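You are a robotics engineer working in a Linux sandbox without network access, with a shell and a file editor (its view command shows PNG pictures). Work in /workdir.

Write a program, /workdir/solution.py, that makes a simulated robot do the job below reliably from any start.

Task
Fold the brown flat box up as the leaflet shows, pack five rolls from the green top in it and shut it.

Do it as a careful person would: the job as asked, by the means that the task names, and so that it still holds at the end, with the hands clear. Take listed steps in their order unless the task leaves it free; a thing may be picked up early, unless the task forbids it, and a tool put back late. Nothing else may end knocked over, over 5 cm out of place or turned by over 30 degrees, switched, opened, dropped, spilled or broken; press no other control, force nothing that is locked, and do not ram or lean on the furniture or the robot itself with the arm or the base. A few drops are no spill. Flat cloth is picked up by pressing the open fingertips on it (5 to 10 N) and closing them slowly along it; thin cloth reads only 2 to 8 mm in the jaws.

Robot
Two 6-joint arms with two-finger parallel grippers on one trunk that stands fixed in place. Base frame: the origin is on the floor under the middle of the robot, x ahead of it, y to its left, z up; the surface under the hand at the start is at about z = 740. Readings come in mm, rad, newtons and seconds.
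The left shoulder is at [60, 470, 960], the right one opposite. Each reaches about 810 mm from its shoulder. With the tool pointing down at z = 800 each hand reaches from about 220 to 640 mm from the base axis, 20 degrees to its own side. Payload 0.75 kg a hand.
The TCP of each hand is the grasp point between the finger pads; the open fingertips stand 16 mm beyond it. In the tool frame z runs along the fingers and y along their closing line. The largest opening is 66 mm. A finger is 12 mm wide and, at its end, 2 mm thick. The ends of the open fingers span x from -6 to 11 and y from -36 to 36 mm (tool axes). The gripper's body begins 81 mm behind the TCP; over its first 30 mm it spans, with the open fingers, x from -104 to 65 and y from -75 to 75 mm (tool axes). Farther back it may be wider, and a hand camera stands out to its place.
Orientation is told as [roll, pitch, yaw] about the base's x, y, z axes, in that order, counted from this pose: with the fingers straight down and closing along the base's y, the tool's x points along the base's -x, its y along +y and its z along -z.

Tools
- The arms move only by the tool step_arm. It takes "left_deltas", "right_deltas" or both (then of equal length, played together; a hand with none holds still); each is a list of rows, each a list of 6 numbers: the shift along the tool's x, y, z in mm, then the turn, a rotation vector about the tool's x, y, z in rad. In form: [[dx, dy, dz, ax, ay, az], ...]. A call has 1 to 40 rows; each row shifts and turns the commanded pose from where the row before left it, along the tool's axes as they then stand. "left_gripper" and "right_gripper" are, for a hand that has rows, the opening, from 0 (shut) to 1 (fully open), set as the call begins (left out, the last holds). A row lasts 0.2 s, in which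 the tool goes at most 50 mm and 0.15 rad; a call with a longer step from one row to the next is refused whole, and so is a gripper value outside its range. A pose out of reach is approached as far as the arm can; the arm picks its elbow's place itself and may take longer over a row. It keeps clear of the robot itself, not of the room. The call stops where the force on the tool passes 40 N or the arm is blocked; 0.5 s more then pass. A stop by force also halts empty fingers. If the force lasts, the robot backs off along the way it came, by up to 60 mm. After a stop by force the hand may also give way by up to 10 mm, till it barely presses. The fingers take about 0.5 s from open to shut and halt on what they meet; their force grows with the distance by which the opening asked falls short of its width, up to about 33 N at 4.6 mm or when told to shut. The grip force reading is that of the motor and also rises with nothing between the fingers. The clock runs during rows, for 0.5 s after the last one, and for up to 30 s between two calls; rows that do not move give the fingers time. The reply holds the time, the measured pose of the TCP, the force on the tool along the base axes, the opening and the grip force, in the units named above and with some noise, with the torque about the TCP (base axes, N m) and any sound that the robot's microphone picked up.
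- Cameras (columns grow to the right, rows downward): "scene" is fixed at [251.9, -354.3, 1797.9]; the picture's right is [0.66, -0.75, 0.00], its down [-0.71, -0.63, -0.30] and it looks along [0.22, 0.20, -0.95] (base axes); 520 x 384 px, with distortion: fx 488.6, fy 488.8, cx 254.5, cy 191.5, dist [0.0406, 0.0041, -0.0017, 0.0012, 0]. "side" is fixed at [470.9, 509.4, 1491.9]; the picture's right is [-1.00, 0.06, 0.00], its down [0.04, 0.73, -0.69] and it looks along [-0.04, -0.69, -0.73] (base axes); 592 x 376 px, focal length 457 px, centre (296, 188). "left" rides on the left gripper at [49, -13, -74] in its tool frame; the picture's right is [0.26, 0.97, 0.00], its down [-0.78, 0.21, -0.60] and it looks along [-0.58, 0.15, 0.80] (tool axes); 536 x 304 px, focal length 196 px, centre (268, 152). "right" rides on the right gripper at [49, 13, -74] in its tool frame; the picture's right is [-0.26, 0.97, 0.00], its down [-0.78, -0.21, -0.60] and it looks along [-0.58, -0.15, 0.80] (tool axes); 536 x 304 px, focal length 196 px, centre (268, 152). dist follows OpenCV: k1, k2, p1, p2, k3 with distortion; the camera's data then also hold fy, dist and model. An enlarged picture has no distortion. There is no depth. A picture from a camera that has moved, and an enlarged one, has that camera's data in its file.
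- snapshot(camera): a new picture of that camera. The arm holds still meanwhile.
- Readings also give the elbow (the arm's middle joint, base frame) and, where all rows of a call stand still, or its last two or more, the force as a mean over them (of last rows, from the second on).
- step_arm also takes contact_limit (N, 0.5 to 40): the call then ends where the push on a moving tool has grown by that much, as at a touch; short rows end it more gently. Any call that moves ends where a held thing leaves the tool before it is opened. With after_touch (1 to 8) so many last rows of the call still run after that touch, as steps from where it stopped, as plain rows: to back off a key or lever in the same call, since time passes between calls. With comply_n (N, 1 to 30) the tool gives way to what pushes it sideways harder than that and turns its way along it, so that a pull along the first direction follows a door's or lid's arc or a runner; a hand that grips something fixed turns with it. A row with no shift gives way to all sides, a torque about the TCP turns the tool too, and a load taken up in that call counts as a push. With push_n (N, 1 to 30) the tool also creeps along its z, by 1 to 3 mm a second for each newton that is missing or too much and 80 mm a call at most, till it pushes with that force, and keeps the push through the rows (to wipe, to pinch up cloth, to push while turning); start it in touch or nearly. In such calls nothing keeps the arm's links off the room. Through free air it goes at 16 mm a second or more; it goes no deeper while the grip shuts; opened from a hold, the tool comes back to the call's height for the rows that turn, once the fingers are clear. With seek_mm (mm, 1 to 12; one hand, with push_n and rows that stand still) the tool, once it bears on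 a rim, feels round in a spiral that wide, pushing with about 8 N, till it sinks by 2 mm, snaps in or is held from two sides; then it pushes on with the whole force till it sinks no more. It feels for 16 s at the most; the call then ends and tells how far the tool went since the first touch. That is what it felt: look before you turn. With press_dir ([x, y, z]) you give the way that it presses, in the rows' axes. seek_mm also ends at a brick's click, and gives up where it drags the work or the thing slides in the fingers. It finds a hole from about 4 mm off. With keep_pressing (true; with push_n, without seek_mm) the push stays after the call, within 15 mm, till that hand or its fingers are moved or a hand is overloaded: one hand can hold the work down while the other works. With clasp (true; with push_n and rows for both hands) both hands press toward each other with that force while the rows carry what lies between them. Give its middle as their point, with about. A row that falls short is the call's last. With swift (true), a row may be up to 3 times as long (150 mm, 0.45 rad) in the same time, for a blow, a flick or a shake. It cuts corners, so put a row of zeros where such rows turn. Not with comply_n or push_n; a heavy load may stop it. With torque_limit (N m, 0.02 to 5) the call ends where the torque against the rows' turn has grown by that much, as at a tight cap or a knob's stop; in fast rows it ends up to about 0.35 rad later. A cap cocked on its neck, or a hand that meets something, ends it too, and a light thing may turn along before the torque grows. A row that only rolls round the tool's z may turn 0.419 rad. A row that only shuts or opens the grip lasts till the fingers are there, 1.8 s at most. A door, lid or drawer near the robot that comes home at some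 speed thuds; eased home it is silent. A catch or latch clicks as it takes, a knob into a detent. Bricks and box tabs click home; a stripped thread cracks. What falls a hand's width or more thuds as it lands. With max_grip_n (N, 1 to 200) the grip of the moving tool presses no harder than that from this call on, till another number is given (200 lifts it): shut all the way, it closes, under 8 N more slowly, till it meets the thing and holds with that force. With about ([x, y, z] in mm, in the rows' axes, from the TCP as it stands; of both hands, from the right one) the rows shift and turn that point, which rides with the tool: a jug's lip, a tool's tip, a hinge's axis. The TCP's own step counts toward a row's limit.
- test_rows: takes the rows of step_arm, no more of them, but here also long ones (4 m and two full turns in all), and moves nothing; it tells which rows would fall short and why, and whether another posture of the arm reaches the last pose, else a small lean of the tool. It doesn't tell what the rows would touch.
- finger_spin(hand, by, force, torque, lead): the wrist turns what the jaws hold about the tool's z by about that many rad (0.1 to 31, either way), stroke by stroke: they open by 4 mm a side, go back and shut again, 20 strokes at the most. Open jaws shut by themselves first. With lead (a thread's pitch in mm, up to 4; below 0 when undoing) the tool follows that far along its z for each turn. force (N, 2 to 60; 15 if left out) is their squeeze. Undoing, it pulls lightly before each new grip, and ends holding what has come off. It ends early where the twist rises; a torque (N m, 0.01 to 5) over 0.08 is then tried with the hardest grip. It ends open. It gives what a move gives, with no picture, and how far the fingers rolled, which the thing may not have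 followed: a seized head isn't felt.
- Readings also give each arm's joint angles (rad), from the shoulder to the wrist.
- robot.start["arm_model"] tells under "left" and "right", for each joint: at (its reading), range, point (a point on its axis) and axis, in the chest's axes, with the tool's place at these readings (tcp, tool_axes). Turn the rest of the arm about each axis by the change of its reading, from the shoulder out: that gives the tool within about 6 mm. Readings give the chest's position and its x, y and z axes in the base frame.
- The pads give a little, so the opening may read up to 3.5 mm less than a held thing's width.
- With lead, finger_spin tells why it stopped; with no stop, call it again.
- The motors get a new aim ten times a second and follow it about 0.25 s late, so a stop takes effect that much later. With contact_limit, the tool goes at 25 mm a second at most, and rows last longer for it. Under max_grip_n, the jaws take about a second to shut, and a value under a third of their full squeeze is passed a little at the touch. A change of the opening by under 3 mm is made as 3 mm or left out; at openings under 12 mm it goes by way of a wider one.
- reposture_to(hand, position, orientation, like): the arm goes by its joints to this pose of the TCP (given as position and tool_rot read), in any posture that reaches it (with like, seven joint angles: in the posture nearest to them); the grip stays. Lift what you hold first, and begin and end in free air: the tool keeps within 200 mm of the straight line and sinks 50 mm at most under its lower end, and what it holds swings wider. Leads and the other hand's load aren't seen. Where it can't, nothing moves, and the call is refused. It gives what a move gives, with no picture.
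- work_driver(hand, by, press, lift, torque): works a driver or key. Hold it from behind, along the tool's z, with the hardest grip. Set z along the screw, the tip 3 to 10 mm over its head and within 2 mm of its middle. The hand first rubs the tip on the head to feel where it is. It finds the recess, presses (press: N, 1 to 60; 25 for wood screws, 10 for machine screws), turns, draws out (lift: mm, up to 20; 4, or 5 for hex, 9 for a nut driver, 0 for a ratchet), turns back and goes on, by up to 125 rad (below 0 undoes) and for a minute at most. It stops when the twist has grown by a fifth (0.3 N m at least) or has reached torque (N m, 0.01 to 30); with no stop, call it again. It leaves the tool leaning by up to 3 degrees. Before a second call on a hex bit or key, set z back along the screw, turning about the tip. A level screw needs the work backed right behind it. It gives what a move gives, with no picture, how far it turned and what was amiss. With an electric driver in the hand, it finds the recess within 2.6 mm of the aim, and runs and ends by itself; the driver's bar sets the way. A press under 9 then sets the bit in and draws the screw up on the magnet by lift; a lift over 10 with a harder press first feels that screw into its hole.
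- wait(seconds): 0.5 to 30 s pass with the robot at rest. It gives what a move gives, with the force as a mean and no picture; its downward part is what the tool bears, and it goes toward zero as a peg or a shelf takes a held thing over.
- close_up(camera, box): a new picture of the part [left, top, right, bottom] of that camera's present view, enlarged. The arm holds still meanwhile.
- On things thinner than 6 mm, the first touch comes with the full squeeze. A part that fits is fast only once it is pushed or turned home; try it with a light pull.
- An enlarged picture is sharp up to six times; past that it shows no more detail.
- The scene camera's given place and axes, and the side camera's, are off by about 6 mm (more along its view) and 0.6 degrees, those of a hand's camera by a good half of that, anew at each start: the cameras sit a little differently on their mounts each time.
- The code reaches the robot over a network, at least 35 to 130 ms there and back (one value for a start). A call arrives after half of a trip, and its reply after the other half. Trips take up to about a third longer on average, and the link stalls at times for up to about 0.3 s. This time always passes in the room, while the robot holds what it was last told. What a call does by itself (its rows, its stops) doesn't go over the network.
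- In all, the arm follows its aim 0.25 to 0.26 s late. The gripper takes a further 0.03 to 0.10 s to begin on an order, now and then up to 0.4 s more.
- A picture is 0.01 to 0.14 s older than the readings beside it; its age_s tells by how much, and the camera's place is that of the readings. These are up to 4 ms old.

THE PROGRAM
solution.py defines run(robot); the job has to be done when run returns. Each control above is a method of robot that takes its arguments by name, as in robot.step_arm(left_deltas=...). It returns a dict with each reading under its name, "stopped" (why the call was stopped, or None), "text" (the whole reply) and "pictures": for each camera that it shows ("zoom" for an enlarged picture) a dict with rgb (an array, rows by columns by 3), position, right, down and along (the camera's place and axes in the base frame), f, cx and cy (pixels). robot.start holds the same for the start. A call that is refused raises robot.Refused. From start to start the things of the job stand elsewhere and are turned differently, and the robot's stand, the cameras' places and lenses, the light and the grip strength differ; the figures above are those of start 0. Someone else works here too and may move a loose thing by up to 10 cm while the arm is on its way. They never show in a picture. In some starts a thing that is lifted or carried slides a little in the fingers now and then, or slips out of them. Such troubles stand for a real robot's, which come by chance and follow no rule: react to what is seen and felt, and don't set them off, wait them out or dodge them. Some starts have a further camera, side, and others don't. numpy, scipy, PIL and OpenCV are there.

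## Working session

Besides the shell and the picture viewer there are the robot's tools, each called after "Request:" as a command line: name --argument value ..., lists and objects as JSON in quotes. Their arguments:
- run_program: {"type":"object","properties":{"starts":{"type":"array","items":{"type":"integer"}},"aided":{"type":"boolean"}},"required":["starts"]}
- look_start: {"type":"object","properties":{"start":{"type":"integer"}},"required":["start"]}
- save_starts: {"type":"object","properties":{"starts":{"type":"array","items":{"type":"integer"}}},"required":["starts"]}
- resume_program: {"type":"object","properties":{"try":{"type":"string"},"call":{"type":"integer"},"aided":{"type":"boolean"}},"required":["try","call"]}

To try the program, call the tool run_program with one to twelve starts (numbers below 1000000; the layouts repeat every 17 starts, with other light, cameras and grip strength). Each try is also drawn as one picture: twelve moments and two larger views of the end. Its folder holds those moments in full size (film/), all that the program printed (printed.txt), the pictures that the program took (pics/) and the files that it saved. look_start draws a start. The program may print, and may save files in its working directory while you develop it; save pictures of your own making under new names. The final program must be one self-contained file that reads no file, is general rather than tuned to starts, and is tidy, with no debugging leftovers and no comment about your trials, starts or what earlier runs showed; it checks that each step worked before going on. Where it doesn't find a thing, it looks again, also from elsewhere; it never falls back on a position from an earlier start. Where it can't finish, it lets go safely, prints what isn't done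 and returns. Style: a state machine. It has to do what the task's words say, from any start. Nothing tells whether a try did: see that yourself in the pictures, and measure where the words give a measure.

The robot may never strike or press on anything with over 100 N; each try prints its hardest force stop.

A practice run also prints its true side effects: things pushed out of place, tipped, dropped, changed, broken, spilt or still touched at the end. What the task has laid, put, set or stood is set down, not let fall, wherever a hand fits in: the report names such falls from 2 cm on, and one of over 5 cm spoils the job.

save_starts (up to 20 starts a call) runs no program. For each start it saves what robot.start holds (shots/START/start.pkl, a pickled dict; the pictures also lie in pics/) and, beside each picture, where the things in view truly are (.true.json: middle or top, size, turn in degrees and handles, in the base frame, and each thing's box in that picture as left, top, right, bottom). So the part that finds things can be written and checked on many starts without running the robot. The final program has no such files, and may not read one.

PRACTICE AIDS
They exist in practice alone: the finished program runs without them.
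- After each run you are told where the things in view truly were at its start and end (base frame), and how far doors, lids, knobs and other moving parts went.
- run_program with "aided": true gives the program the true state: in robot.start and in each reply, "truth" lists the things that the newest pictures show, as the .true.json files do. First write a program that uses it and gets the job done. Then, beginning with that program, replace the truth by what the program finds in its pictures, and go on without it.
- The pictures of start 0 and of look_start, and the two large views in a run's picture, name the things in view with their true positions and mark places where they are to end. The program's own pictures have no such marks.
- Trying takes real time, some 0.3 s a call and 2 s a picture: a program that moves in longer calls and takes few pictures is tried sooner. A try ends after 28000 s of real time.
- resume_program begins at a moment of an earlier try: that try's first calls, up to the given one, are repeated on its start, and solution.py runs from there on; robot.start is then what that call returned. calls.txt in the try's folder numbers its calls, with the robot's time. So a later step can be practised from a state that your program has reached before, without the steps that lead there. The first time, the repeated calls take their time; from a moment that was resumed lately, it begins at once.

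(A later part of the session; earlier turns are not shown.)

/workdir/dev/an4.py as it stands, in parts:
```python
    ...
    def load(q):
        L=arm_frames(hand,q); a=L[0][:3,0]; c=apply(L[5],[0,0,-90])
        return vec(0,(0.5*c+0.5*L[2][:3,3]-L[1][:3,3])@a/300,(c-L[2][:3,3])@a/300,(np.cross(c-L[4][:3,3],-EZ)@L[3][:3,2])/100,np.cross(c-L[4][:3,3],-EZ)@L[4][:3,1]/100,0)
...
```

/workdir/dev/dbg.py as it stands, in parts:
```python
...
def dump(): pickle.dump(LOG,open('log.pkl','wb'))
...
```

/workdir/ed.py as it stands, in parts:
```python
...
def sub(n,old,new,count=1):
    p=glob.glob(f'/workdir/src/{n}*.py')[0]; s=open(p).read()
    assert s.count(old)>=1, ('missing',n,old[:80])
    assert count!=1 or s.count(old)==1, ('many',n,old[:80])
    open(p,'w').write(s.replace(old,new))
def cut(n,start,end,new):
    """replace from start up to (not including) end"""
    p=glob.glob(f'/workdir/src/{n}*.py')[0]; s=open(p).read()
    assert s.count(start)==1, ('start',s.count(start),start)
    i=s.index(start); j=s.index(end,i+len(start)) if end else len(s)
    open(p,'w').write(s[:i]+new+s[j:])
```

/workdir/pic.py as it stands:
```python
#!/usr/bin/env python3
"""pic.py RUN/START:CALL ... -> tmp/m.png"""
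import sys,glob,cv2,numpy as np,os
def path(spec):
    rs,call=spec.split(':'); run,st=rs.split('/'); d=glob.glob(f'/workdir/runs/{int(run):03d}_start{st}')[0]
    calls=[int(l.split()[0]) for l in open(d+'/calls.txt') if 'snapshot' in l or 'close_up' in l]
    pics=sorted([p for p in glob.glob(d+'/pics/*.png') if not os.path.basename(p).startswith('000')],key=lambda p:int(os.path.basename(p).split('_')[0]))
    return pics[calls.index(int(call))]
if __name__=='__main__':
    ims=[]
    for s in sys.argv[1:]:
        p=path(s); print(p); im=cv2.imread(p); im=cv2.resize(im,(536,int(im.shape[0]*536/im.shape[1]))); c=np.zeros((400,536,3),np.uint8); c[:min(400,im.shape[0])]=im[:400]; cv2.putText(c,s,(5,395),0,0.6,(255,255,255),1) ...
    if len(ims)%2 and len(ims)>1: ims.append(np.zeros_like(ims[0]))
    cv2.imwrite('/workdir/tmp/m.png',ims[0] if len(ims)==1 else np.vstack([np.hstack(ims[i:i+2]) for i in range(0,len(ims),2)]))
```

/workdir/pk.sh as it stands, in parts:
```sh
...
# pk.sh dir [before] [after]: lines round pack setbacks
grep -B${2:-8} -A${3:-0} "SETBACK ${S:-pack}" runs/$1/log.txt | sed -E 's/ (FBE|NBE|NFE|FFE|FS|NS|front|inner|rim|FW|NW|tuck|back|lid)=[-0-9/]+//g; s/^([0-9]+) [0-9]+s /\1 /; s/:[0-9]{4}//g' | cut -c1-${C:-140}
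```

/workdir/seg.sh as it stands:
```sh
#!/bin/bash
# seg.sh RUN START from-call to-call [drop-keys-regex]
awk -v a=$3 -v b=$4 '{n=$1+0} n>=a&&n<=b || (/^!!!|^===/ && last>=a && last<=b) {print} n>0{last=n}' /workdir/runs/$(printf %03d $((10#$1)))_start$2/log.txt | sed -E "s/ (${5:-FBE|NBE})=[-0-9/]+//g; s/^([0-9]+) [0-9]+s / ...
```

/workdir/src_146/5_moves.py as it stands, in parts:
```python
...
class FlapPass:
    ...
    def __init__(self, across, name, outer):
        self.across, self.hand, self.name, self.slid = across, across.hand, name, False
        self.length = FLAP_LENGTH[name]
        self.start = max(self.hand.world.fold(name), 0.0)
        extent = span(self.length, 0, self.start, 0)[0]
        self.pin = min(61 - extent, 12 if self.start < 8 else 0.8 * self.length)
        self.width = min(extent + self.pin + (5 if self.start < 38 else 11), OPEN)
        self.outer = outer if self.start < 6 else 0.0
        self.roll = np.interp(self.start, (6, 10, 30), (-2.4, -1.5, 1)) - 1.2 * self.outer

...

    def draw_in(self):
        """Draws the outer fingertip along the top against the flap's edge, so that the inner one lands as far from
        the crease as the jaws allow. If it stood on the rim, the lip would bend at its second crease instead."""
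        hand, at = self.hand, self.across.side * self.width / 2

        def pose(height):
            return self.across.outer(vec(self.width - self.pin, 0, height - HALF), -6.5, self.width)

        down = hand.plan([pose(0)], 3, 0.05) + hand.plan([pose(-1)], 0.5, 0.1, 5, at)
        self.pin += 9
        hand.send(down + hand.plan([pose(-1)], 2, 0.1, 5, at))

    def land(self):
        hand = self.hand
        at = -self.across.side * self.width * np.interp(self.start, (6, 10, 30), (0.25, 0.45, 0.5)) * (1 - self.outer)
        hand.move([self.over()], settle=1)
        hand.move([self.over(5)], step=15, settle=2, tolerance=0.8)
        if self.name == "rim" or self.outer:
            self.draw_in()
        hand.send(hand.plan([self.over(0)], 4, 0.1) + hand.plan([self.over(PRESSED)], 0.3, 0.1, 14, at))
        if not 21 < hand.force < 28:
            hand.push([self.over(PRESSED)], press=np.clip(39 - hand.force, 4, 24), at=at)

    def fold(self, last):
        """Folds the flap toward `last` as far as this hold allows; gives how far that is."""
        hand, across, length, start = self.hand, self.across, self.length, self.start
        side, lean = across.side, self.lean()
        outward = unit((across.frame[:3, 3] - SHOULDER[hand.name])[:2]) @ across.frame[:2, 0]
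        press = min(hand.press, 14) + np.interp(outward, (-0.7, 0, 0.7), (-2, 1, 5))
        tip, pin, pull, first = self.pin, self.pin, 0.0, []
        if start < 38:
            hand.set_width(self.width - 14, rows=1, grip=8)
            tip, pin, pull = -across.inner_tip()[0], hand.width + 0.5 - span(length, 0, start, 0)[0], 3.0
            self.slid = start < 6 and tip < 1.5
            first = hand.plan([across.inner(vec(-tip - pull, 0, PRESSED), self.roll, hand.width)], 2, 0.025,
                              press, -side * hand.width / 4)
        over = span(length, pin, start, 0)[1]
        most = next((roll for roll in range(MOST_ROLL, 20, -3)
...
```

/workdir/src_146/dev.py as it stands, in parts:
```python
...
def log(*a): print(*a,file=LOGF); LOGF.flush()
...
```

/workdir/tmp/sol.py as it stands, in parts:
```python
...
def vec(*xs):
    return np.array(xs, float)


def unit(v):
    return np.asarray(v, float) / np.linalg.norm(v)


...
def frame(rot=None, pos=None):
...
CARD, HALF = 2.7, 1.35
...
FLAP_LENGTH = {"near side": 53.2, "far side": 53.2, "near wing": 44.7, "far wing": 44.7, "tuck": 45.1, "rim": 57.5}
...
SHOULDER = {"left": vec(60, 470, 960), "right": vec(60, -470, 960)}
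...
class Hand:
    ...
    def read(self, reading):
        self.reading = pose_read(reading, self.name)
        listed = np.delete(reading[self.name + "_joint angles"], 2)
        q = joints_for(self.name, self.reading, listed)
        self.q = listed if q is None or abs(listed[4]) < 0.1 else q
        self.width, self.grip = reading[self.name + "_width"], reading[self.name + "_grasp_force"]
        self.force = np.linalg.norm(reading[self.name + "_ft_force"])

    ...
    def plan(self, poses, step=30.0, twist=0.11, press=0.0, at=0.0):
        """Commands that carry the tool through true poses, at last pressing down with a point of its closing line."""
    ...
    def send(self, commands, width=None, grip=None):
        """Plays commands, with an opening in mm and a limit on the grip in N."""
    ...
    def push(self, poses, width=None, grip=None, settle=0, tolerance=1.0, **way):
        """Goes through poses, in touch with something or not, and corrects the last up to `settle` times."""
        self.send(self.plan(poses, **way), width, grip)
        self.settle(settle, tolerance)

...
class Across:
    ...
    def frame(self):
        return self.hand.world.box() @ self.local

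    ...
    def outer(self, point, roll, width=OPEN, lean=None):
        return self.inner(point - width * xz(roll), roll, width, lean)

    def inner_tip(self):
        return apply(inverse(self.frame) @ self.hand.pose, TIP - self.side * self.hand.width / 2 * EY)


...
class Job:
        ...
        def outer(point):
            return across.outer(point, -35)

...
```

```bash
cd /workdir && ./seg.sh 147 332 84 175 "FBE|NBE" 150 | grep -v "look_from\|measure_flap.* R[0-9]"
```

```text
85 park L14 tip -336,593,240 miss -2,-1,-4 w66 g0 F10,1,2 |  box 457 -232 -15 
86 drag_blank R14 tip -2,-41,70 miss -2,-1,0 w66 g0 F-1,0,4 |  box 457 -232 -15 
87 SEE right drag_blank ok clash 0.03 0.1s box 460 -234 -15.3 err [ 3.2 -1.7 -0.3] 
88 drag_blank R4 tip -3,-36,12 miss -3,4,2 w66 g0 F1,1,5 |  box 457 -232 -15 
89 drag_blank R13 tip -31,-45,69 miss 0,3,-1 w66 g0 F-1,-1,-7 |  box 433 -236 -15 
90 park R17 tip -59,-396,242 miss 2,0,-2 w66 g0 F-9,3,-5 |  box 433 -236 -15 
91 SEE scene locate ok clash 0.01 0.1s box 436 -236 -15.3 err [ 2.8 -0.1 -0.3] 
93 SEE right measure_flap ok clash 0.01 0.3s box 436 -237 -15.4 err [ 2.5 -0.9 -0.4] NS=2/0
95 SEE right measure_flap ok clash 0.01 0.7s box 436 -237 -15.4 err [ 2.5 -0.9 -0.4] NS=-1/0
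96 fold_flap R6 tip -133,-1,30 miss -1,-1,0 w66 g0 F1,2,4 |  box 433 -236 -15 
97 SEE right fold_flap ok clash 0.04 0.1s box 435 -236 -15.4 err [ 2.3 -0.1 -0.4] 
98 land R1 tip -132,-1,29 miss -0,-1,-1 w66 g0 F-2,-7,3 |  box 433 -236 -15 
99 land R1 tip -131,-0,29 miss 0,-0,-1 w66 g0 F1,2,-7 |  box 433 -236 -15 
100 land R2 tip -132,1,6 miss -0,1,1 w66 g0 F0,3,5 |  box 433 -236 -15 
101 land R1 tip -134,0,5 miss -2,0,-0 w66 g0 F1,2,5 |  box 433 -236 -15 
102 land R1 tip -133,2,4 miss -1,2,-1 w66 g0 F-4,-6,4 |  box 433 -236 -15 
103 land R4 tip -132,2,2 miss -1,2,3 w66 g0 F-1,-8,25 |  box 433 -236 -15 
104 fold R1 tip -134,2,2 miss -2,2,3 w63 g5 F-3,-6,27 |  box 432 -234 -15 
105 fold R11 tip -130,2,11 miss -2,2,2 w57 g0 F-9,-9,21 |  box 431 -234 -15 
106 fold R9 tip -126,1,17 miss -3,1,0 w53 g0 F-15,-7,24 |  box 431 -234 -15 
107 fold R6 tip -119,1,23 miss -2,1,0 w52 g0 F-19,-7,30 |  box 432 -234 -15 
108 fold R1 tip -119,1,24 miss 2,1,1 w55 g0 F10,9,3 |  box 433 -237 -16 
109 fold R3 tip -126,1,20 miss 1,1,3 w61 g0 F8,9,1 |  box 433 -237 -16 
110 fold R3 tip -130,2,12 miss 1,2,3 w62 g0 F7,10,-1 |  box 433 -237 -16 
111 fold R5 tip -131,2,76 miss -0,2,0 w62 g0 F-0,-1,-7 |  box 433 -238 -16 
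113 SEE right measure_flap ok clash 0.01 0.3s box 435 -240 -16.6 err [ 2.1 -2.  -0.6] NS=3/0
115 SEE right measure_flap ok clash 0.01 0.4s box 435 -240 -16.6 err [ 2.3 -1.7 -0.6] NS=-0/0
116 fold_flap R6 tip -133,-2,30 miss -1,-2,0 w66 g0 F1,2,4 |  box 433 -238 -16 
117 SEE right fold_flap ok clash 0.03 0.1s box 435 -239 -16.6 err [ 1.8 -1.  -0.6] 
118 land R1 tip -133,-3,27 miss -1,-3,-3 w66 g0 F-4,-10,2 |  box 433 -238 -16 
119 land R1 tip -132,1,29 miss -0,1,-1 w66 g0 F0,-2,-8 |  box 433 -238 -16 
120 land R2 tip -133,-1,5 miss -2,-1,-0 w66 g0 F1,4,5 |  box 433 -238 -16 
121 land R1 tip -133,-1,3 miss -2,-1,-2 w66 g0 F-3,-6,4 |  box 433 -238 -16 
122 land R1 tip -132,2,5 miss -1,2,1 w66 g0 F-1,-1,-8 |  box 433 -238 -16 
123 draw_in R9 tip -131,1,5 miss -8,1,2 w66 g0 F-13,-17,19 |  box 433 -238 -16 
124 land R3 tip -131,1,2 miss -8,1,3 w66 g0 F-12,-16,29 |  box 433 -238 -16 
125 land R1 tip -131,1,2 miss -8,1,3 w66 g0 F-11,-13,25 |  box 433 -238 -16 
126 fold R1 tip -132,1,2 miss -9,1,3 w65 g6 F-11,-13,24 |  box 432 -237 -16 
127 fold R13 tip -129,3,11 miss -3,3,2 w58 g0 F-9,-9,15 |  box 432 -237 -16 
128 fold R9 tip -125,3,19 miss -4,3,2 w57 g0 F-13,-8,19 |  box 432 -237 -16 
129 fold R6 tip -118,3,23 miss -4,3,1 w52 g0 F-14,-7,20 |  box 433 -237 -16 
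130 fold R1 tip -118,2,24 miss 2,2,1 w54 g0 F9,12,-0 |  box 432 -237 -16 
131 fold R3 tip -126,3,20 miss 1,3,3 w63 g0 F6,10,-0 |  box 434 -237 -16 
132 fold R3 tip -130,2,12 miss 1,2,3 w64 g0 F7,10,-2 |  box 434 -238 -16 
133 fold R5 tip -130,3,75 miss 1,3,-1 w64 g0 F-1,-1,-7 |  box 433 -238 -16 
135 SEE right measure_flap ok clash 0.02 0.3s box 435 -241 -16.4 err [ 2.3 -2.6 -0.4] NS=-0/0
137 SEE right measure_flap ok clash 0.01 0.4s box 435 -240 -16.3 err [ 2.3 -2.5 -0.3] NS=-1/0
138 fold_flap R6 tip -133,0,29 miss -1,0,0 w64 g0 F1,2,4 |  box 433 -238 -16 
139 SEE right fold_flap ok clash 0.03 0.1s box 435 -240 -16.3 err [ 2.  -1.8 -0.3] 
140 land R1 tip -132,-1,28 miss -0,-1,-1 w64 g0 F-4,-9,3 |  box 433 -238 -16 
141 land R1 tip -132,1,29 miss 0,1,-1 w64 g0 F2,5,-6 |  box 433 -238 -16 
142 land R2 tip -133,1,4 miss -1,1,-1 w64 g0 F0,2,6 |  box 433 -238 -16 
143 land R1 tip -133,1,3 miss -1,1,-1 w64 g0 F3,8,-8 |  box 433 -238 -16 
144 land R1 tip -131,0,5 miss 0,0,0 w64 g0 F4,9,-7 |  box 433 -238 -16 
145 draw_in R9 tip -131,3,5 miss -8,3,2 w65 g4 F-13,-11,15 |  box 433 -238 -16 
146 land R3 tip -130,3,2 miss -8,3,4 w64 g3 F-12,-15,28 |  box 433 -238 -16 
147 land R1 tip -130,3,2 miss -7,3,4 w65 g4 F-12,-16,20 |  box 433 -238 -16 
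148 fold R1 tip -131,3,2 miss -8,3,4 w64 g5 F-10,-9,24 |  box 433 -238 -16 
149 fold R14 tip -128,2,11 miss -3,2,2 w56 g0 F-10,-10,15 |  box 434 -238 -16 
150 fold R9 tip -123,3,18 miss -4,3,2 w56 g0 F-12,-7,18 |  box 435 -238 -16 
151 fold R6 tip -116,3,23 miss -2,3,1 w51 g0 F-13,-7,16 |  box 436 -239 -16 
152 fold R1 tip -116,2,24 miss 2,2,1 w52 g0 F9,11,1 |  box 436 -239 -16 
153 fold R3 tip -124,3,20 miss 1,3,4 w62 g0 F7,8,2 |  box 437 -239 -16 
154 fold R3 tip -128,3,12 miss 1,3,3 w63 g0 F6,9,-1 |  box 437 -239 -16 
155 fold R5 tip -129,1,77 miss -1,1,1 w63 g0 F0,-1,-7 |  box 437 -239 -16 
157 SEE right measure_flap ok clash 0.01 0.3s box 438 -242 -16.4 err [ 1.3 -3.  -0.4] NS=5/1
159 SEE right measure_flap ok clash 0.01 0.4s box 439 -242 -16.3 err [ 1.8 -2.8 -0.3] NS=0/1
160 fold_flap R6 tip -132,2,31 miss -0,2,2 w66 g0 F1,3,5 |  box 437 -239 -16 
161 SEE right fold_flap ok clash 0.02 0.1s box 439 -241 -16.4 err [ 1.7 -1.9 -0.4] 
162 land R1 tip -131,2,30 miss 1,2,1 w66 g0 F-5,-10,3 |  box 437 -239 -16 
163 land R1 tip -131,1,29 miss 1,1,-0 w66 g0 F5,11,-5 |  box 437 -239 -16 
164 land R2 tip -132,1,3 miss -1,1,-1 w66 g0 F1,3,4 |  box 437 -239 -16 
165 land R1 tip -132,0,4 miss -0,0,-0 w66 g0 F-4,-8,3 |  box 437 -239 -16 
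166 draw_in R8 tip -130,1,4 miss -7,1,2 w66 g0 F-13,-13,14 |  box 437 -239 -16 
167 land R3 tip -130,2,3 miss -7,2,4 w66 g0 F-14,-18,31 |  box 437 -239 -16 
168 land R1 tip -130,2,3 miss -7,2,4 w66 g0 F-14,-16,26 |  box 437 -239 -16 
169 fold R1 tip -130,2,2 miss -8,2,4 w65 g5 F-14,-16,25 |  box 437 -239 -16 
170 fold R14 tip -127,2,11 miss -2,2,2 w58 g0 F-8,-9,15 | NS=1 box 438 -240 -16 
171 fold R9 tip -122,2,19 miss -3,2,2 w57 g0 F-12,-7,15 | NS=1 box 439 -240 -16 
172 fold R6 tip -114,2,23 miss -1,2,1 w52 g0 F-13,-7,17 | NS=1 box 440 -240 -16 
173 fold R1 tip -114,2,24 miss 2,2,1 w54 g0 F9,11,2 | NS=1 box 441 -240 -16 
174 fold R3 tip -121,3,20 miss 1,3,3 w63 g0 F7,8,1 | NS=1 box 442 -240 -16 
175 fold R3 tip -125,3,12 miss 2,3,3 w64 g0 F8,8,-0 | NS=1 box 442 -240 -16 
```

```bash
cd /workdir && ./seg.sh 147 332 176 412 "FBE|NBE" 130 | grep -E "SEE.*measure|draw_in| fold R(1|[0-9][0-9]) |MARK|SETB|drag" | awk '!/SEE/ || NR%2==0' | cut -c1-125; grep END runs/147_start332/log.txt; python3 pic.py 147/332:97 147/332:117
```

```text
180 SEE right measure_flap ok clash 0.01 0.4s box 443 -243 -16.5 err [ 1.2 -2.9 -0.5] NS=0/1
188 draw_in R8 tip -131,1,4 miss -8,1,2 w65 g4 F-14,-14,18 | NS=1 box 442 -240 -16 
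191 fold R1 tip -130,2,3 miss -7,2,4 w65 g6 F-12,-15,31 | NS=1 box 442 -240 -16 
192 fold R14 tip -127,2,11 miss -2,2,2 w59 g0 F-9,-9,13 | NS=1 box 443 -240 -16 
195 fold R1 tip -115,3,24 miss 2,3,1 w54 g0 F8,10,4 | NS=1 box 443 -240 -16 
202 SEE right measure_flap ok clash 0.02 0.4s box 446 -244 -16.6 err [ 2.2 -3.1 -0.6] NS=1/1
210 draw_in R8 tip -131,1,5 miss -8,1,2 w66 g1 F-14,-15,18 | NS=1 box 444 -241 -16 
213 fold R1 tip -131,2,2 miss -8,2,4 w65 g8 F-17,-17,28 | NS=1 box 444 -241 -16 
214 fold R14 tip -127,2,11 miss -2,2,2 w59 g0 F-9,-10,14 | NS=1 box 445 -241 -17 
217 fold R1 tip -116,2,24 miss 2,2,1 w54 g0 F9,10,4 | NS=1 box 446 -241 -16 
224 SEE right measure_flap ok clash 0.01 0.5s box 449 -245 -16.7 err [ 1.1 -2.6  0.3] NS=1/1
232 draw_in R8 tip -130,1,4 miss -7,1,2 w66 g2 F-14,-12,17 | NS=1 box 448 -242 -17 
235 fold R1 tip -130,2,2 miss -8,2,4 w65 g7 F-14,-14,28 | NS=1 box 448 -242 -17 
236 fold R14 tip -126,2,11 miss -2,2,2 w59 g0 F-9,-9,15 | NS=1 box 449 -242 -17 
239 fold R1 tip -115,2,24 miss 2,2,1 w55 g0 F9,7,2 | NS=1 box 450 -242 -16 
246 SEE right measure_flap ok clash 0.01 0.4s box 454 -246 -17.1 err [ 1.5 -2.9 -0.1] NS=0/1
254 draw_in R8 tip -130,0,4 miss -7,0,1 w65 g3 F-15,-13,16 | NS=1 box 452 -243 -17 
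257 fold R1 tip -129,1,3 miss -7,1,4 w64 g5 F-13,-14,28 | NS=1 box 452 -243 -17 
258 fold R13 tip -127,1,11 miss -3,1,2 w57 g0 F-10,-8,13 | NS=1 box 453 -243 -17 
261 fold R1 tip -114,1,24 miss 2,1,1 w52 g0 F8,9,2 | NS=1 box 456 -244 -17 
268 SEE right measure_flap ok clash 0.02 0.4s box 459 -247 -17.3 err [ 1.2 -3.5 -0.3] NS=1/1
276 draw_in R8 tip -130,-0,4 miss -7,-0,2 w66 g0 F-14,-13,15 | NS=1 box 458 -244 -17 
279 fold R1 tip -130,0,2 miss -7,0,4 w65 g6 F-13,-11,27 | NS=1 box 458 -244 -17 
280 fold R13 tip -127,0,11 miss -3,0,2 w57 g0 F-10,-9,13 |  box 458 -244 -17 
283 fold R1 tip -114,1,24 miss 2,1,1 w53 g0 F10,11,2 |  box 461 -245 -17 
290 SEE right measure_flap ok clash 0.02 0.4s box 463 -248 -17.4 err [ 1.1 -3.4 -0.4] NS=-1/0
298 draw_in R8 tip -129,2,4 miss -6,2,2 w65 g2 F-11,-8,14 |  box 462 -245 -17 
301 fold R1 tip -129,2,3 miss -7,2,4 w64 g5 F-11,-11,27 |  box 462 -245 -17 
302 fold R13 tip -128,1,11 miss -4,1,2 w56 g0 F-10,-8,14 |  box 463 -245 -17 
305 fold R1 tip -116,1,23 miss 2,1,1 w52 g0 F10,11,1 |  box 465 -246 -17 
!!! SETBACK near_side the near side does not stay up fold_flap <- near_side:1871
=== MARK near_side.313 real 232
314 drag_blank R14 tip -4,-39,69 miss -4,1,-1 w66 g0 F1,1,4 |  box 465 -246 -17 
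315 SEE right drag_blank ok clash 0.04 0.1s box 463 -249 -16.6 err [-2.2 -3.3  0.4] NS=8/0
316 drag_blank R4 tip -2,-38,10 miss -2,2,0 w66 g0 F2,1,5 |  box 465 -246 -17 
317 drag_blank R13 tip -30,-49,72 miss 2,1,2 w66 g0 F-1,-1,-8 |  box 440 -251 -16 
323 SEE right measure_flap ok clash 0.02 0.4s box 442 -255 -16.1 err [ 2.1 -3.6 -0.1] NS=0/0
332 fold R1 tip -135,-0,2 miss -3,-0,2 w60 g5 F-2,1,26 |  box 438 -250 -16 
333 fold R11 tip -130,0,10 miss -1,0,1 w52 g0 F-10,-11,21 |  box 438 -250 -16 
336 fold R1 tip -118,1,23 miss 2,1,1 w53 g0 F5,3,4 |  box 442 -252 -17 
341 SEE right measure_flap ok clash 0.01 0.3s box 442 -256 -17.1 err [ 1.3 -2.9 -0.1] NS=0/0
349 draw_in R9 tip -131,0,4 miss -8,0,2 w66 g0 F-15,-13,19 |  box 441 -253 -17 
351 fold R1 tip -126,3,2 miss -3,3,2 w62 g9 F-8,-10,25 |  box 442 -253 -17 
352 fold R11 tip -124,3,11 miss -4,3,2 w61 g5 F-12,-6,19 | NS=20 box 442 -253 -17 
355 fold R1 tip -110,2,24 miss -1,2,2 w52 g0 F3,1,2 | NS=25 box 450 -253 -15 [held thing]
357 fold R1 tip -109,2,23 miss -0,2,1 w50 g0 F5,8,18 | NS=25 box 450 -253 -15 
364 SEE right measure_flap ok clash 0.02 0.4s box 450 -259 -15.1 err [ 2.  -3.6 -0.1] NS=24/25
374 fold R1 tip -122,-0,3 miss 3,-0,2 w59 g8 F-4,-8,25 | NS=25 box 449 -254 -15 
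375 fold R13 tip -120,-0,11 miss -3,-0,2 w56 g9 F-13,-10,24 | NS=45 box 450 -254 -15 
378 fold R1 tip -108,-0,20 miss 1,-0,1 w44 g0 F12,11,2 | NS=88 box 450 -254 -15 
384 SEE right measure_flap ok clash 0.01 0.3s box 452 -258 -15.3 err [ 1.2 -3.9 -0.3] NS=33/34
396 fold R1 tip -119,-2,4 miss 2,-2,2 w54 g4 F5,-2,22 | NS=42 box 449 -254 -15 
403 fold R1 tip -92,-0,8 miss -1,-0,4 w10 g14 F9,7,12 | NFE=-14 NS=141 box 452 -253 -15 
404 fold R1 tip -92,-0,8 miss 0,-0,3 w12 g9 F7,7,2 | NFE=-2 NS=135 box 453 -253 -15 
406 fold R1 tip -100,1,20 miss 3,1,3 w44 g0 F14,10,4 | NFE=-1 NS=94 box 455 -254 -16 
410 SEE right measure_flap ok clash 0.02 0.4s box 451 -256 -15.8 err [-3.1 -1.4  0.2] NS=86/77
=== MARK far_side.412 real 318
END real 1060 offsets [ 0.7  0.3 -0.1 -1.9 -1.9  1.6] [-0.2  0.   0.2 -0.5 -1.   1.5]
/workdir/runs/147_start332/pics/118_right.png
/workdir/runs/147_start332/pics/141_right.png
```

View /workdir/tmp/m.png

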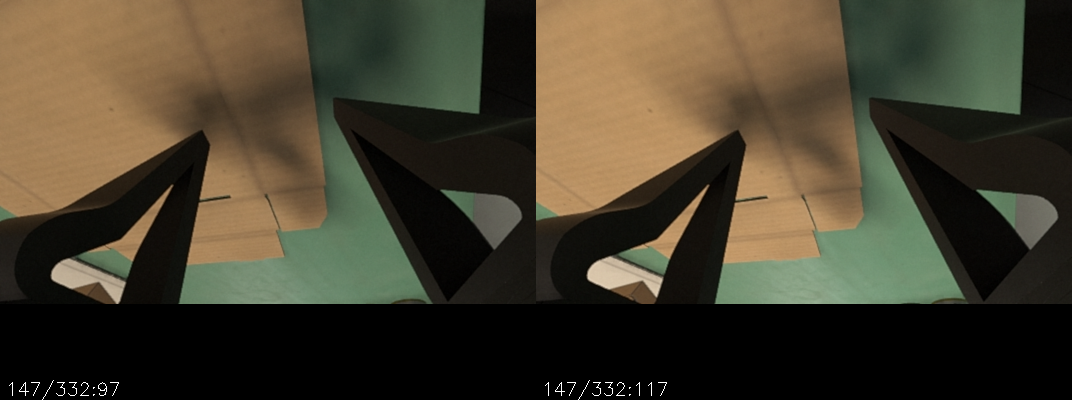

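```bash
cd /workdir && cat > passes.py <<'E'
#!/usr/bin/env python3
"""passes.py RUN... : first passes on flat flaps"""
import sys,re,glob,numpy as np,collections
rows=[]
for run in sys.argv[1:]:
  for d in sorted(glob.glob(f'/workdir/runs/{int(run):03d}_start*')):
    try: L=open(d+'/log.txt').read().split('\n')
    except: continue
    ev=[]
    for l in L:
        m=re.match(r'(\d+) \d+s (\w+):\d+ R(\d+) tip (-?\d+),(-?\d+),(-?\d+) miss (-?\d+),(-?\d+),(-?\d+) w(-?\d+) g(-?\d+) F(-?\d+),(-?\d+),(-?\d+) \|(.*)',l)
        if m:
            g=m.groups(); ev.append(dict(n=int(g[0]),f=g[1],r=int(g[2]),tip=np.array(g[3:6],float),miss=np.array(g[6:9],float),w=float(g[9]),g=float(g[10]),F=np.array(g[11:14],float),tr={k:float(v) for k,v in re.findall(r'(\w+)=(-?\d+)',g[14])}))
    i=0; cnt=collections.Counter()
    while i<len(ev):
        if ev[i]['f']=='fold' and ev[i-1]['f']=='land':
            j=i
            while j<len(ev) and ev[j]['f']=='fold': j+=1
            k=i-1
            while ev[k]['f'] in('land','draw_in'): k-=1
            drew=any(e['f']=='draw_in' for e in ev[k:i])
            x,y,_=ev[i-1]['tip']
            name,ax,s,edge,key=(('tuck',1,-1,333.3,'tuck') if y<-285 else ('rim',1,1,192,'rim') if y>130 else ('nw',0,-1,146.9,'RLW') if y<-150 and x<0 else ('fw',0,1,146.9,'LLW') if y<-150 else ('ns',0,-1,159.7,'NS') if x<0 else ('fs',0,1,159.7,'FS'))
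            key={'RLW':'NW','LLW':'FW'}.get(key,key)
            f0=ev[i-1]['tr'].get(key,0); f1=max(e['tr'].get(key,0) for e in ev[i:j])
            if f0<6:
                cnt[name]+=1
                o=lambda e:s*e['tip'][ax]+e['w']/2-edge
                a,b=ev[i-1],ev[i]
                rows.append((name,d.split('/')[-1],b['n'],cnt[name],drew,o(a),o(b),b['w'],b['g'],a['F'][2],a['tip'][2],f1))
            i=j
        else: i+=1
import pickle; pickle.dump(rows,open('/workdir/tmp/passes.pkl','wb'))
for name in ('ns','fs','rim','nw','fw','tuck'):
    R=[r for r in rows if r[0]==name]
    c=collections.Counter(); ok=collections.Counter()
    for r in R: c[min(r[3],4)]+=1; ok[min(r[3],4)]+=r[-1]>12
    print(name,' '.join(f'pass{k}:{ok[k]}/{c[k]}' for k in sorted(c)))
E
chmod +x passes.py; ./passes.py 133 134 135 136 137 138 140 141 142 143 144 145 147; python3 - <<'E'
import pickle,numpy as np
rows=pickle.load(open('/workdir/tmp/passes.pkl','rb'))
print('failures')
for r in rows:
    if r[-1]<=12 and r[0]!='rim': print(*[f'{x:.1f}' if isinstance(x,float) else x for x in r])
for name in ('ns','fs','nw','fw','tuck'):
    R=np.array([r[5:11] for r in rows if r[0]==name and r[-1]>12 and not r[4]]); print(name,len(R),np.round(np.percentile(R,[5,50,95],axis=0),1).T.tolist())
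E
```

```text
ns pass1:28/39 pass2:9/11 pass3:0/2 pass4:2/27
fs pass1:36/38 pass2:4/4
rim pass1:22/38 pass2:13/17 pass3:4/4
nw pass1:31/37 pass2:5/6 pass3:1/1
fw pass1:36/37 pass2:1/2 pass3:1/1
tuck pass1:36/37 pass2:0/1 pass3:0/1 pass4:1/2
failures
tuck 136_start245 631 1 False 5.7 0.7 56.0 8.0 21.0 0.0 1.0
tuck 136_start245 652 2 False 3.7 3.7 60.0 5.0 24.0 0.0 1.0
tuck 136_start245 672 3 False 5.7 5.2 57.0 6.0 23.0 0.0 2.0
tuck 136_start245 693 4 False 5.7 5.7 50.0 6.0 26.0 0.0 3.0
ns 136_start247 110 1 False 7.3 7.3 62.0 6.0 28.0 2.0 0
nw 136_start250 564 1 False 4.6 5.6 61.0 7.0 28.0 2.0 0
nw 136_start250 585 2 False 4.6 5.1 58.0 5.0 30.0 2.0 1.0
ns 136_start251 90 1 False 5.3 5.3 60.0 6.0 26.0 2.0 0
ns 136_start252 76 1 False 6.3 5.8 65.0 6.0 24.0 1.0 0
ns 136_start252 96 2 False 4.3 3.8 57.0 7.0 23.0 2.0 0
ns 136_start252 116 3 False 4.3 4.3 54.0 4.0 24.0 2.0 0
ns 136_start252 136 4 False 2.3 2.3 54.0 4.0 24.0 2.0 0
ns 136_start252 157 5 False 5.3 5.3 54.0 5.0 26.0 2.0 0
ns 136_start252 177 6 False 3.3 2.8 53.0 3.0 24.0 2.0 0
ns 136_start252 196 7 False 3.8 4.3 54.0 2.0 25.0 2.0 0
ns 136_start252 216 8 False 4.8 4.8 53.0 2.0 26.0 2.0 0
ns 136_start252 236 9 False 5.3 4.3 54.0 6.0 24.0 2.0 0
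ns 136_start252 257 10 False 4.3 3.3 54.0 3.0 24.0 2.0 0
ns 136_start252 288 11 False 5.8 5.8 61.0 6.0 23.0 1.0 0
ns 136_start252 308 12 False 4.3 3.8 57.0 7.0 24.0 2.0 0
ns 136_start252 329 13 False 4.3 3.3 54.0 4.0 23.0 2.0 0
ns 136_start252 350 14 False 4.8 4.3 54.0 3.0 25.0 2.0 0
ns 136_start252 371 15 False 3.8 4.3 54.0 3.0 21.0 2.0 0
ns 136_start252 391 16 False 5.3 4.8 55.0 5.0 23.0 2.0 0
ns 136_start252 412 17 False 6.3 5.3 54.0 4.0 25.0 2.0 0
ns 136_start252 432 18 False 3.3 3.8 53.0 3.0 20.0 2.0 0
ns 136_start252 452 19 False 3.3 2.3 54.0 4.0 24.0 2.0 0
ns 136_start252 473 20 False 4.3 3.8 53.0 5.0 24.0 2.0 0
nw 136_start252 893 1 False 4.6 4.1 58.0 6.0 25.0 1.0 1.0
ns 137_start252 76 1 False 6.3 5.8 63.0 6.0 27.0 1.0 0
ns 138_start257 102 1 False 5.3 5.3 66.0 6.0 26.0 1.0 0
fs 138_start258 161 1 False 6.8 5.3 62.0 6.0 26.0 2.0 0
nw 138_start261 475 1 False -0.9 -1.4 61.0 7.0 21.0 3.0 0
ns 138_start262 84 1 False 5.3 4.3 64.0 5.0 25.0 1.0 1.0
ns 145_start310 89 1 False 5.3 4.8 65.0 6.0 26.0 2.0 1.0
ns 145_start313 101 1 False 9.3 8.8 65.0 6.0 25.0 1.0 0
ns 145_start314 102 1 False 3.3 1.3 62.0 3.0 21.0 1.0 0
ns 145_start315 104 1 False 5.3 5.8 63.0 6.0 27.0 2.0 0
nw 145_start318 528 1 False 5.1 3.6 61.0 7.0 26.0 1.0 0
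nw 145_start319 506 1 False 4.6 4.1 58.0 5.0 23.0 1.0 0
ns 147_start332 104 1 False 5.3 5.8 63.0 5.0 25.0 2.0 0
ns 147_start332 126 2 True 4.3 4.8 65.0 6.0 25.0 2.0 0
ns 147_start332 148 3 True 2.8 3.3 64.0 5.0 20.0 2.0 0
ns 147_start332 169 4 True 3.3 2.8 65.0 5.0 26.0 3.0 1.0
ns 147_start332 191 5 True 2.8 2.8 65.0 6.0 30.0 3.0 1.0
ns 147_start332 213 6 True 3.3 3.8 65.0 8.0 26.0 2.0 1.0
ns 147_start332 235 7 True 3.3 2.8 65.0 7.0 26.0 2.0 1.0
ns 147_start332 257 8 True 1.8 1.3 64.0 5.0 25.0 3.0 1.0
ns 147_start332 279 9 True 2.3 2.8 65.0 6.0 26.0 2.0 1.0
ns 147_start332 301 10 True 1.8 1.3 64.0 5.0 25.0 3.0 0
ns 147_start332 332 11 False 5.3 5.3 60.0 5.0 27.0 2.0 0
nw 147_start332 780 1 False 4.6 5.1 60.0 6.0 29.0 1.0 0
fs 147_start335 182 1 False 6.3 3.3 60.0 6.0 20.0 2.0 3.0
fw 147_start335 630 1 False 6.6 5.1 60.0 6.0 24.0 1.0 1.0
fw 147_start335 652 2 True -2.9 -3.4 61.0 7.0 17.0 2.0 3.0
ns 33 [[1.9, 4.3, 5.7], [-1.2, 0.8, 4.0], [55.6, 60.0, 64.0], [5.0, 7.0, 9.0], [20.2, 23.0, 27.4], [1.0, 1.0, 2.0]]
fs 38 [[3.7, 6.3, 8.5], [-0.3, 1.3, 2.9], [57.0, 60.0, 62.0], [5.0, 6.5, 9.0], [20.0, 23.0, 26.2], [-0.1, 1.0, 2.0]]
nw 34 [[2.1, 4.1, 6.1], [-0.4, 1.1, 4.6], [54.6, 57.0, 60.4], [5.0, 7.0, 9.0], [20.0, 24.0, 27.4], [0.0, 1.0, 2.0]]
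fw 37 [[3.5, 6.1, 9.3], [-0.4, 1.1, 3.1], [52.8, 56.0, 58.0], [5.0, 7.0, 9.0], [20.0, 23.0, 26.0], [-1.0, 0.0, 1.2]]
tuck 37 [[4.1, 4.7, 5.8], [-0.8, -0.3, 1.3], [55.0, 56.0, 58.0], [5.0, 7.0, 9.0], [21.8, 25.0, 27.0], [0.0, 1.0, 2.0]]
```

```bash
cd /workdir && for d in runs/13[78]_* runs/14[57]_*; do grep -h -A6 " draw_in" $d/log.txt | grep -E "draw_in|fold:[0-9]+ R" | sed -E 's/ (FBE|NBE|NS|FS|NFE|FFE)=[-0-9]+//g; s/box .*//; s/^([0-9]+) [0-9]+s /\1 /; s/:[0-9]+ / /' | awk -v d=$(basename $d) '/draw_in/{if(l)print l; l=d" "$0; k=0; next} {k++; if(k==1){l=l" || "$8" "$9} if(k==2){sub(/.*\|/,""); l=l" ->"$0}} END{if(l)print l}'; done | grep -v 147_start332 | cut -c1-150
```

```text
137_start252 95 draw_in R9 tip -131,2,4 miss -8,2,1 w66 g0 F-13,-11,14 |   || w62 g7 -> 
138_start244 258 draw_in R9 tip -1,159,4 miss -1,4,1 w66 g0 F10,17,-1 |  || w66 g6 -> inner=10 rim=10 
138_start244 280 draw_in R9 tip -1,154,4 miss -1,1,1 w66 g1 F12,15,-2 | inner=-1 rim=14  || w66 g6 -> inner=5 rim=25 
138_start255 235 draw_in R9 tip 124,-46,4 miss 1,-1,1 w66 g0 F20,4,0 |  || w65 g9 -> 
138_start255 312 draw_in R9 tip -1,157,4 miss -1,2,1 w66 g0 F12,15,-1 |  || w65 g8 -> inner=10 rim=10 
138_start255 334 draw_in R9 tip -2,158,4 miss -2,3,1 w66 g0 F12,16,-2 | inner=-1 rim=3  || w64 g8 -> inner=9 rim=13 
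138_start255 354 draw_in R9 tip -1,155,4 miss -1,3,1 w66 g0 F12,14,-2 | inner=-1 rim=15  || w66 g9 -> inner=6 rim=27 
138_start256 309 draw_in R9 tip -0,158,5 miss -0,3,2 w66 g0 F11,17,1 |  || w66 g7 -> inner=10 rim=10 
138_start256 333 draw_in R10 tip -2,154,5 miss -2,2,2 w66 g1 F11,15,-1 | inner=9 rim=8  || w65 g6 -> inner=19 rim=16 
138_start257 121 draw_in R9 tip -131,1,4 miss -8,1,1 w66 g0 F-21,-12,21 |   || w61 g7 -> 
138_start257 300 draw_in R9 tip -0,158,5 miss -0,3,2 w66 g0 F12,17,0 |  || w66 g7 -> inner=10 rim=10 
138_start257 320 draw_in R9 tip -1,158,4 miss -1,5,2 w65 g2 F14,17,-1 | inner=-1 rim=14  || w65 g7 -> inner=6 rim=25 
138_start258 180 draw_in R9 tip 127,-45,5 miss 4,-0,2 w66 g0 F23,6,-2 |  || w65 g7 -> 
138_start258 276 draw_in R9 tip -1,159,3 miss -1,4,1 w66 g1 F12,14,-2 |  || w65 g6 -> inner=10 rim=10 
138_start258 298 draw_in R9 tip -0,158,3 miss -0,3,0 w65 g2 F12,16,-2 | rim=1  || w64 g8 -> inner=10 rim=11 
138_start258 322 draw_in R9 tip -0,159,3 miss -0,5,0 w64 g2 F11,14,-3 | inner=-2 rim=11  || w64 g8 -> inner=6 rim=22 
138_start259 259 draw_in R9 tip -0,157,4 miss -0,2,2 w66 g0 F11,17,-1 |  || w66 g8 -> inner=10 rim=11 
138_start259 281 draw_in R9 tip -2,154,4 miss -2,2,2 w66 g1 F8,15,-1 | inner=-1 rim=14  || w65 g7 -> inner=6 rim=26 
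138_start260 322 draw_in R9 tip 0,161,5 miss 0,5,3 w66 g0 F11,15,-1 |  || w65 g6 -> inner=10 rim=10 
138_start260 341 draw_in R9 tip -0,159,5 miss -0,4,2 w65 g1 F11,15,-1 | rim=5  || w64 g8 -> inner=9 rim=16 
138_start261 259 draw_in R9 tip -0,158,5 miss -0,3,2 w66 g0 F13,15,-2 |  || w65 g8 -> inner=10 rim=10 
138_start261 283 draw_in R9 tip -1,158,4 miss -1,6,2 w65 g2 F12,15,0 | inner=-1 rim=14  || w65 g9 -> inner=6 rim=25 
138_start261 494 draw_in R9 tip -113,-227,2 miss -0,-0,-1 w62 g0 F-8,-4,4 | FW=1  || w61 g8 -> FW=1 NW=26 
138_start262 103 draw_in R9 tip -131,1,3 miss -8,1,1 w64 g2 F-8,-17,15 |  || w60 g8 -> 
138_start262 257 draw_in R9 tip -2,157,4 miss -2,2,1 w66 g0 F10,14,-1 |  || w65 g8 -> inner=10 rim=11 
138_start262 281 draw_in R10 tip 1,153,4 miss 1,2,1 w65 g0 F10,14,-5 | inner=-1 rim=15  || w65 g9 -> inner=5 rim=25 
138_start263 210 draw_in R9 tip 124,-44,3 miss 2,1,-0 w66 g0 F17,4,-1 |  || w66 g8 -> 
138_start263 289 draw_in R9 tip -3,157,2 miss -3,2,-0 w66 g1 F12,15,-1 |  || w65 g8 -> inner=10 rim=10 
138_start263 308 draw_in R9 tip -2,159,2 miss -2,4,-0 w65 g1 F12,14,-0 |  || w64 g8 -> inner=10 rim=11 
138_start263 330 draw_in R9 tip -2,157,2 miss -2,2,-0 w64 g1 F9,13,-2 | inner=-1 rim=2  || w63 g8 -> inner=9 rim=12 
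138_start263 352 draw_in R9 tip -2,154,3 miss -2,1,0 w66 g0 F10,13,-2 | inner=-1 rim=12  || w66 g9 -> inner=7 rim=26 
145_start310 108 draw_in R9 tip -131,-1,3 miss -8,-1,1 w66 g1 F2,1,9 | 
145_start310 !!! SETBACK near_side stopped in row 9 (right hand): the force on the tool passed its limit at 40 N (the readings are from after the stop
145_start310 289 draw_in R9 tip -1,158,5 miss -1,3,2 w66 g1 F11,14,-1 |  || w65 g8 -> inner=10 rim=11 
145_start310 311 draw_in R9 tip -0,158,5 miss -0,4,2 w65 g1 F9,15,-1 | rim=1  || w64 g8 -> inner=10 rim=11 
145_start310 335 draw_in R9 tip -2,157,4 miss -2,3,2 w66 g0 F11,13,-0 | inner=-2 rim=9  || w66 g8 -> inner=7 rim=22 
145_start311 262 draw_in R9 tip -1,160,6 miss -1,5,3 w66 g1 F9,16,0 |  || w66 g6 -> inner=10 rim=11 
145_start311 281 draw_in R9 tip -0,157,5 miss -0,4,3 w65 g2 F9,14,-1 | inner=-1 rim=14  || w65 g6 -> inner=6 rim=26 
145_start312 281 draw_in R9 tip 1,159,5 miss 1,3,2 w66 g1 F12,15,0 |  || w65 g9 -> inner=10 rim=10 
145_start312 303 draw_in R9 tip -0,156,4 miss -0,2,2 w66 g1 F12,15,-2 | inner=-1 rim=5  || w65 g8 -> inner=7 rim=16 
145_start313 120 draw_in R9 tip -131,1,4 miss -8,1,1 w65 g2 F-8,-14,12 |   || w60 g7 -> 
145_start313 297 draw_in R9 tip -1,157,4 miss -1,1,1 w66 g0 F10,14,-1 |  || w65 g8 -> inner=10 rim=10 
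145_start313 316 draw_in R9 tip 0,154,4 miss 0,1,1 w66 g1 F10,14,-2 | inner=-1 rim=14  || w65 g8 -> inner=6 rim=26 
145_start314 291 draw_in R9 tip -2,158,3 miss -2,3,0 w66 g0 F8,15,-2 |  || w66 g8 -> inner=10 rim=11 
145_start314 311 draw_in R9 tip -1,158,3 miss -1,3,0 w65 g1 F10,15,-2 |  || w64 g9 -> inner=10 rim=11 
145_start314 333 draw_in R9 tip -1,158,3 miss -1,4,0 w66 g0 F9,16,-2 | inner=-2 rim=11  || w66 g8 -> inner=7 rim=23 
145_start315 122 draw_in R9 tip -129,1,4 miss -6,1,1 w65 g4 F-13,-14,18 |   || w62 g5 -> 
145_start315 305 draw_in R9 tip 1,159,5 miss 1,4,3 w66 g0 F11,16,-2 |  || w65 g8 -> inner=10 rim=10 
145_start315 327 draw_in R9 tip 0,159,5 miss 0,4,2 w64 g1 F12,17,-1 | rim=1  || w64 g8 -> inner=10 rim=10 
145_start315 349 draw_in R9 tip -1,158,5 miss -1,4,2 w66 g0 F12,15,-1 | inner=-2 rim=7  || w66 g8 -> inner=7 rim=18 
145_start316 254 draw_in R9 tip -1,158,4 miss -1,3,1 w66 g1 F10,15,0 |  || w65 g6 -> inner=10 rim=10 
145_start316 276 draw_in R9 tip -1,159,4 miss -1,4,1 w64 g1 F10,15,-1 | rim=1  || w64 g6 -> inner=10 rim=11 
145_start316 300 draw_in R9 tip -0,159,4 miss -0,6,1 w66 g0 F8,16,0 | inner=-1 rim=14  || w65 g6 -> inner=6 rim=25 
145_start317 301 draw_in R9 tip -2,157,3 miss -2,2,-0 w66 g1 F10,15,-3 |  || w65 g8 -> inner=10 rim=11 
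145_start317 325 draw_in R9 tip -1,155,3 miss -1,2,0 w64 g1 F11,16,-3 | inner=-1 rim=10  || w64 g8 -> inner=6 rim=22 
145_start318 205 draw_in R9 tip 124,-45,3 miss 2,0,0 w66 g0 F20,5,-3 |  || w65 g7 -> 
145_start318 285 draw_in R9 tip -2,158,3 miss -2,2,0 w66 g1 F13,18,-2 |  || w65 g8 -> inner=10 rim=10 
145_start318 307 draw_in R9 tip -1,158,3 miss -1,3,0 w66 g1 F12,17,-2 |  || w64 g8 -> inner=10 rim=10 
145_start318 327 draw_in R9 tip -1,156,3 miss -1,3,0 w66 g0 F12,15,-2 | inner=-1 rim=12  || w66 g8 -> inner=6 rim=25 
145_start318 547 draw_in R9 tip -119,-227,3 miss -6,-0,0 w64 g6 F-22,-7,28 |  || w59 g7 -> NW=24 
145_start319 280 draw_in R9 tip -0,159,5 miss -0,3,3 w66 g0 F11,16,-2 |  || w65 g8 -> inner=10 rim=10 
145_start319 301 draw_in R9 tip 1,155,5 miss 1,3,3 w65 g2 F11,16,-2 | inner=-1 rim=14  || w65 g9 -> inner=6 rim=26 
145_start319 525 draw_in R9 tip -120,-226,2 miss -8,1,-0 w64 g5 F-21,-8,24 | FW=1  || w61 g5 -> FW=1 NW=24 
147_start327 262 draw_in R9 tip 0,160,5 miss 0,5,2 w66 g0 F11,16,-0 |  || w64 g7 -> inner=10 rim=10 
147_start327 285 draw_in R9 tip 0,156,4 miss 0,3,1 w66 g0 F10,15,-1 | inner=-2 rim=13  || w66 g6 -> inner=6 rim=26 
147_start328 317 draw_in R9 tip -1,158,4 miss -1,3,2 w66 g0 F10,14,-1 |  || w66 g7 -> inner=10 rim=10 
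147_start328 339 draw_in R9 tip -1,158,4 miss -1,3,1 w65 g1 F11,14,-1 |  || w64 g6 -> inner=10 rim=10 
147_start328 363 draw_in R9 tip -1,157,4 miss -1,4,1 w66 g0 F10,15,-1 | inner=-1 rim=10  || w66 g6 -> inner=6 rim=22 
147_start329 261 draw_in R9 tip 0,157,5 miss 0,2,3 w66 g0 F11,16,-2 |  || w65 g9 -> inner=10 rim=10 
147_start329 285 draw_in R9 tip 1,153,5 miss 1,0,2 w64 g0 F12,13,-5 | inner=-1 rim=14  || w64 g7 -> inner=5 rim=24 
147_start335 201 draw_in R9 tip 125,-45,4 miss 2,0,1 w66 g1 F19,5,-2 |  || w65 g6 -> 
147_start335 284 draw_in R9 tip -3,157,4 miss -3,2,1 w66 g0 F12,17,-1 |  || w66 g7 -> inner=10 rim=10 
147_start335 306 draw_in R9 tip -2,156,4 miss -2,1,1 w65 g1 F12,16,-2 |  || w64 g7 -> inner=10 rim=11 
147_start335 328 draw_in R9 tip -0,158,4 miss -0,3,1 w66 g0 F12,16,-2 | rim=1  || w65 g6 -> inner=10 rim=11 
147_start335 352 draw_in R9 tip -0,157,4 miss -0,4,1 w65 g1 F12,13,-1 | inner=-1 rim=13  || w64 g7 -> inner=6 rim=25 
147_start335 649 draw_in R9 tip 113,-242,4 miss 1,3,1 w62 g1 F19,3,-1 | NW=92  || w61 g7 -> FW=3 NW=92 
147_start335 671 draw_in R9 tip 115,-243,4 miss 3,2,1 w62 g1 F19,4,-1 | FW=3 NW=92  || w61 g7 -> FW=28 NW=92 
147_start336 284 draw_in R9 tip -0,158,5 miss -0,3,3 w66 g0 F12,16,-0 |  || w66 g8 -> inner=10 rim=10 
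147_start336 306 draw_in R9 tip -1,154,5 miss -1,2,3 w66 g2 F12,16,-0 | inner=-1 rim=13  || w65 g8 -> inner=6 rim=25 
```

```bash
cd /workdir && python3 - <<'E'
from ed import *
cut(5,'    def draw_in(self):','    def land(self):','''    def draw_in(self):
        """Draws the outer fingertip along the top against the flap's edge, so that the inner one lands as far from
        the crease as the jaws allow. Away from the shoulder the fingertip digs in, and is eased until it slides."""
        hand, at = self.hand, self.across.side * self.width / 2

        def pose(height):
            return self.across.outer(vec(self.width - self.pin, 0, height - HALF), -6.5, self.width)

        down = hand.plan([pose(0)], 3, 0.05) + hand.plan([pose(-1)], 0.5, 0.1, 5, at)
        self.pin += 9
        hand.send(down + hand.plan([pose(-1)], 2, 0.1, 5 if self.outward > -0.4 else -2, at))
        for _ in range(3 if self.outward < -0.4 else 0):
            if self.across.inner_tip()[0] + self.pin > 4:
                hand.push([pose(-1)], press=hand.press - 4, at=at)

''')
sub(5,'''        self.length = FLAP_LENGTH[name]
''','''        self.length = FLAP_LENGTH[name]
        self.outward = unit((across.frame[:3, 3] - SHOULDER[self.hand.name])[:2]) @ across.frame[:2, 0]
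''')
sub(5,'''        outward = unit((across.frame[:3, 3] - SHOULDER[hand.name])[:2]) @ across.frame[:2, 0]
        press = min(hand.press, 14) + np.interp(outward, (-0.7, 0, 0.7), (-2, 1, 5))
''','''        press = min(hand.press, 14) + np.interp(self.outward, (-0.7, 0, 0.7), (-2, 1, 5))
''')
E
sed -n 28,72p src/5_moves.py; ./build.py dev 147/332@near_side.84 truth=0 stop=far_side
```

```text
class FlapPass:
    """One pass of one hand over a flap: the inner finger pins the card, the outer one rolls the flap up and over.
    On a flat flap, `outer` (0 to 1) shifts the press from the inner finger to the outer one."""

    def __init__(self, across, name, outer):
        self.across, self.hand, self.name, self.slid = across, across.hand, name, False
        self.length = FLAP_LENGTH[name]
        self.outward = unit((across.frame[:3, 3] - SHOULDER[self.hand.name])[:2]) @ across.frame[:2, 0]
        self.start = max(self.hand.world.fold(name), 0.0)
        extent = span(self.length, 0, self.start, 0)[0]
        self.pin = min(61 - extent, 12 if self.start < 8 else 0.8 * self.length)
        self.width = min(extent + self.pin + (5 if self.start < 38 else 11), OPEN)
        self.outer = outer if self.start < 6 else 0.0
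        self.roll = np.interp(self.start, (6, 10, 30), (-2.4, -1.5, 1)) - 1.2 * self.outer

    def over(self, height=None):
        if height is None:
            height = max(self.length * sin(self.start) + 14, 30)
        return self.across.inner(vec(-self.pin, 0, height), self.roll, self.width)

    def lean(self):
        """The lean along the crease that keeps the wrist from lying straight as the hand rolls."""
        def bend(lean):
            poses = (self.across.inner(vec(-20, 0, 30), roll, 2, lean) for roll in range(25, 53, 7))
            return min(0.4, *(0 if (q := joints_for(self.hand.name, pose)) is None else q[4] for pose in poses))
        return max((0, 10, -10), key=lambda lean: bend(lean) - abs(lean) * 1e-3)

    def draw_in(self):
        """Draws the outer fingertip along the top against the flap's edge, so that the inner one lands as far from
        the crease as the jaws allow. Away from the shoulder the fingertip digs in, and is eased until it slides."""
        hand, at = self.hand, self.across.side * self.width / 2

        def pose(height):
            return self.across.outer(vec(self.width - self.pin, 0, height - HALF), -6.5, self.width)

        down = hand.plan([pose(0)], 3, 0.05) + hand.plan([pose(-1)], 0.5, 0.1, 5, at)
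        self.pin += 9
        hand.send(down + hand.plan([pose(-1)], 2, 0.1, 5 if self.outward > -0.4 else -2, at))
        for _ in range(3 if self.outward < -0.4 else 0):
            if self.across.inner_tip()[0] + self.pin > 4:
                hand.push([pose(-1)], press=hand.press - 4, at=at)

    def land(self):
        hand = self.hand
resume 147_start332 near_side.84 84
```

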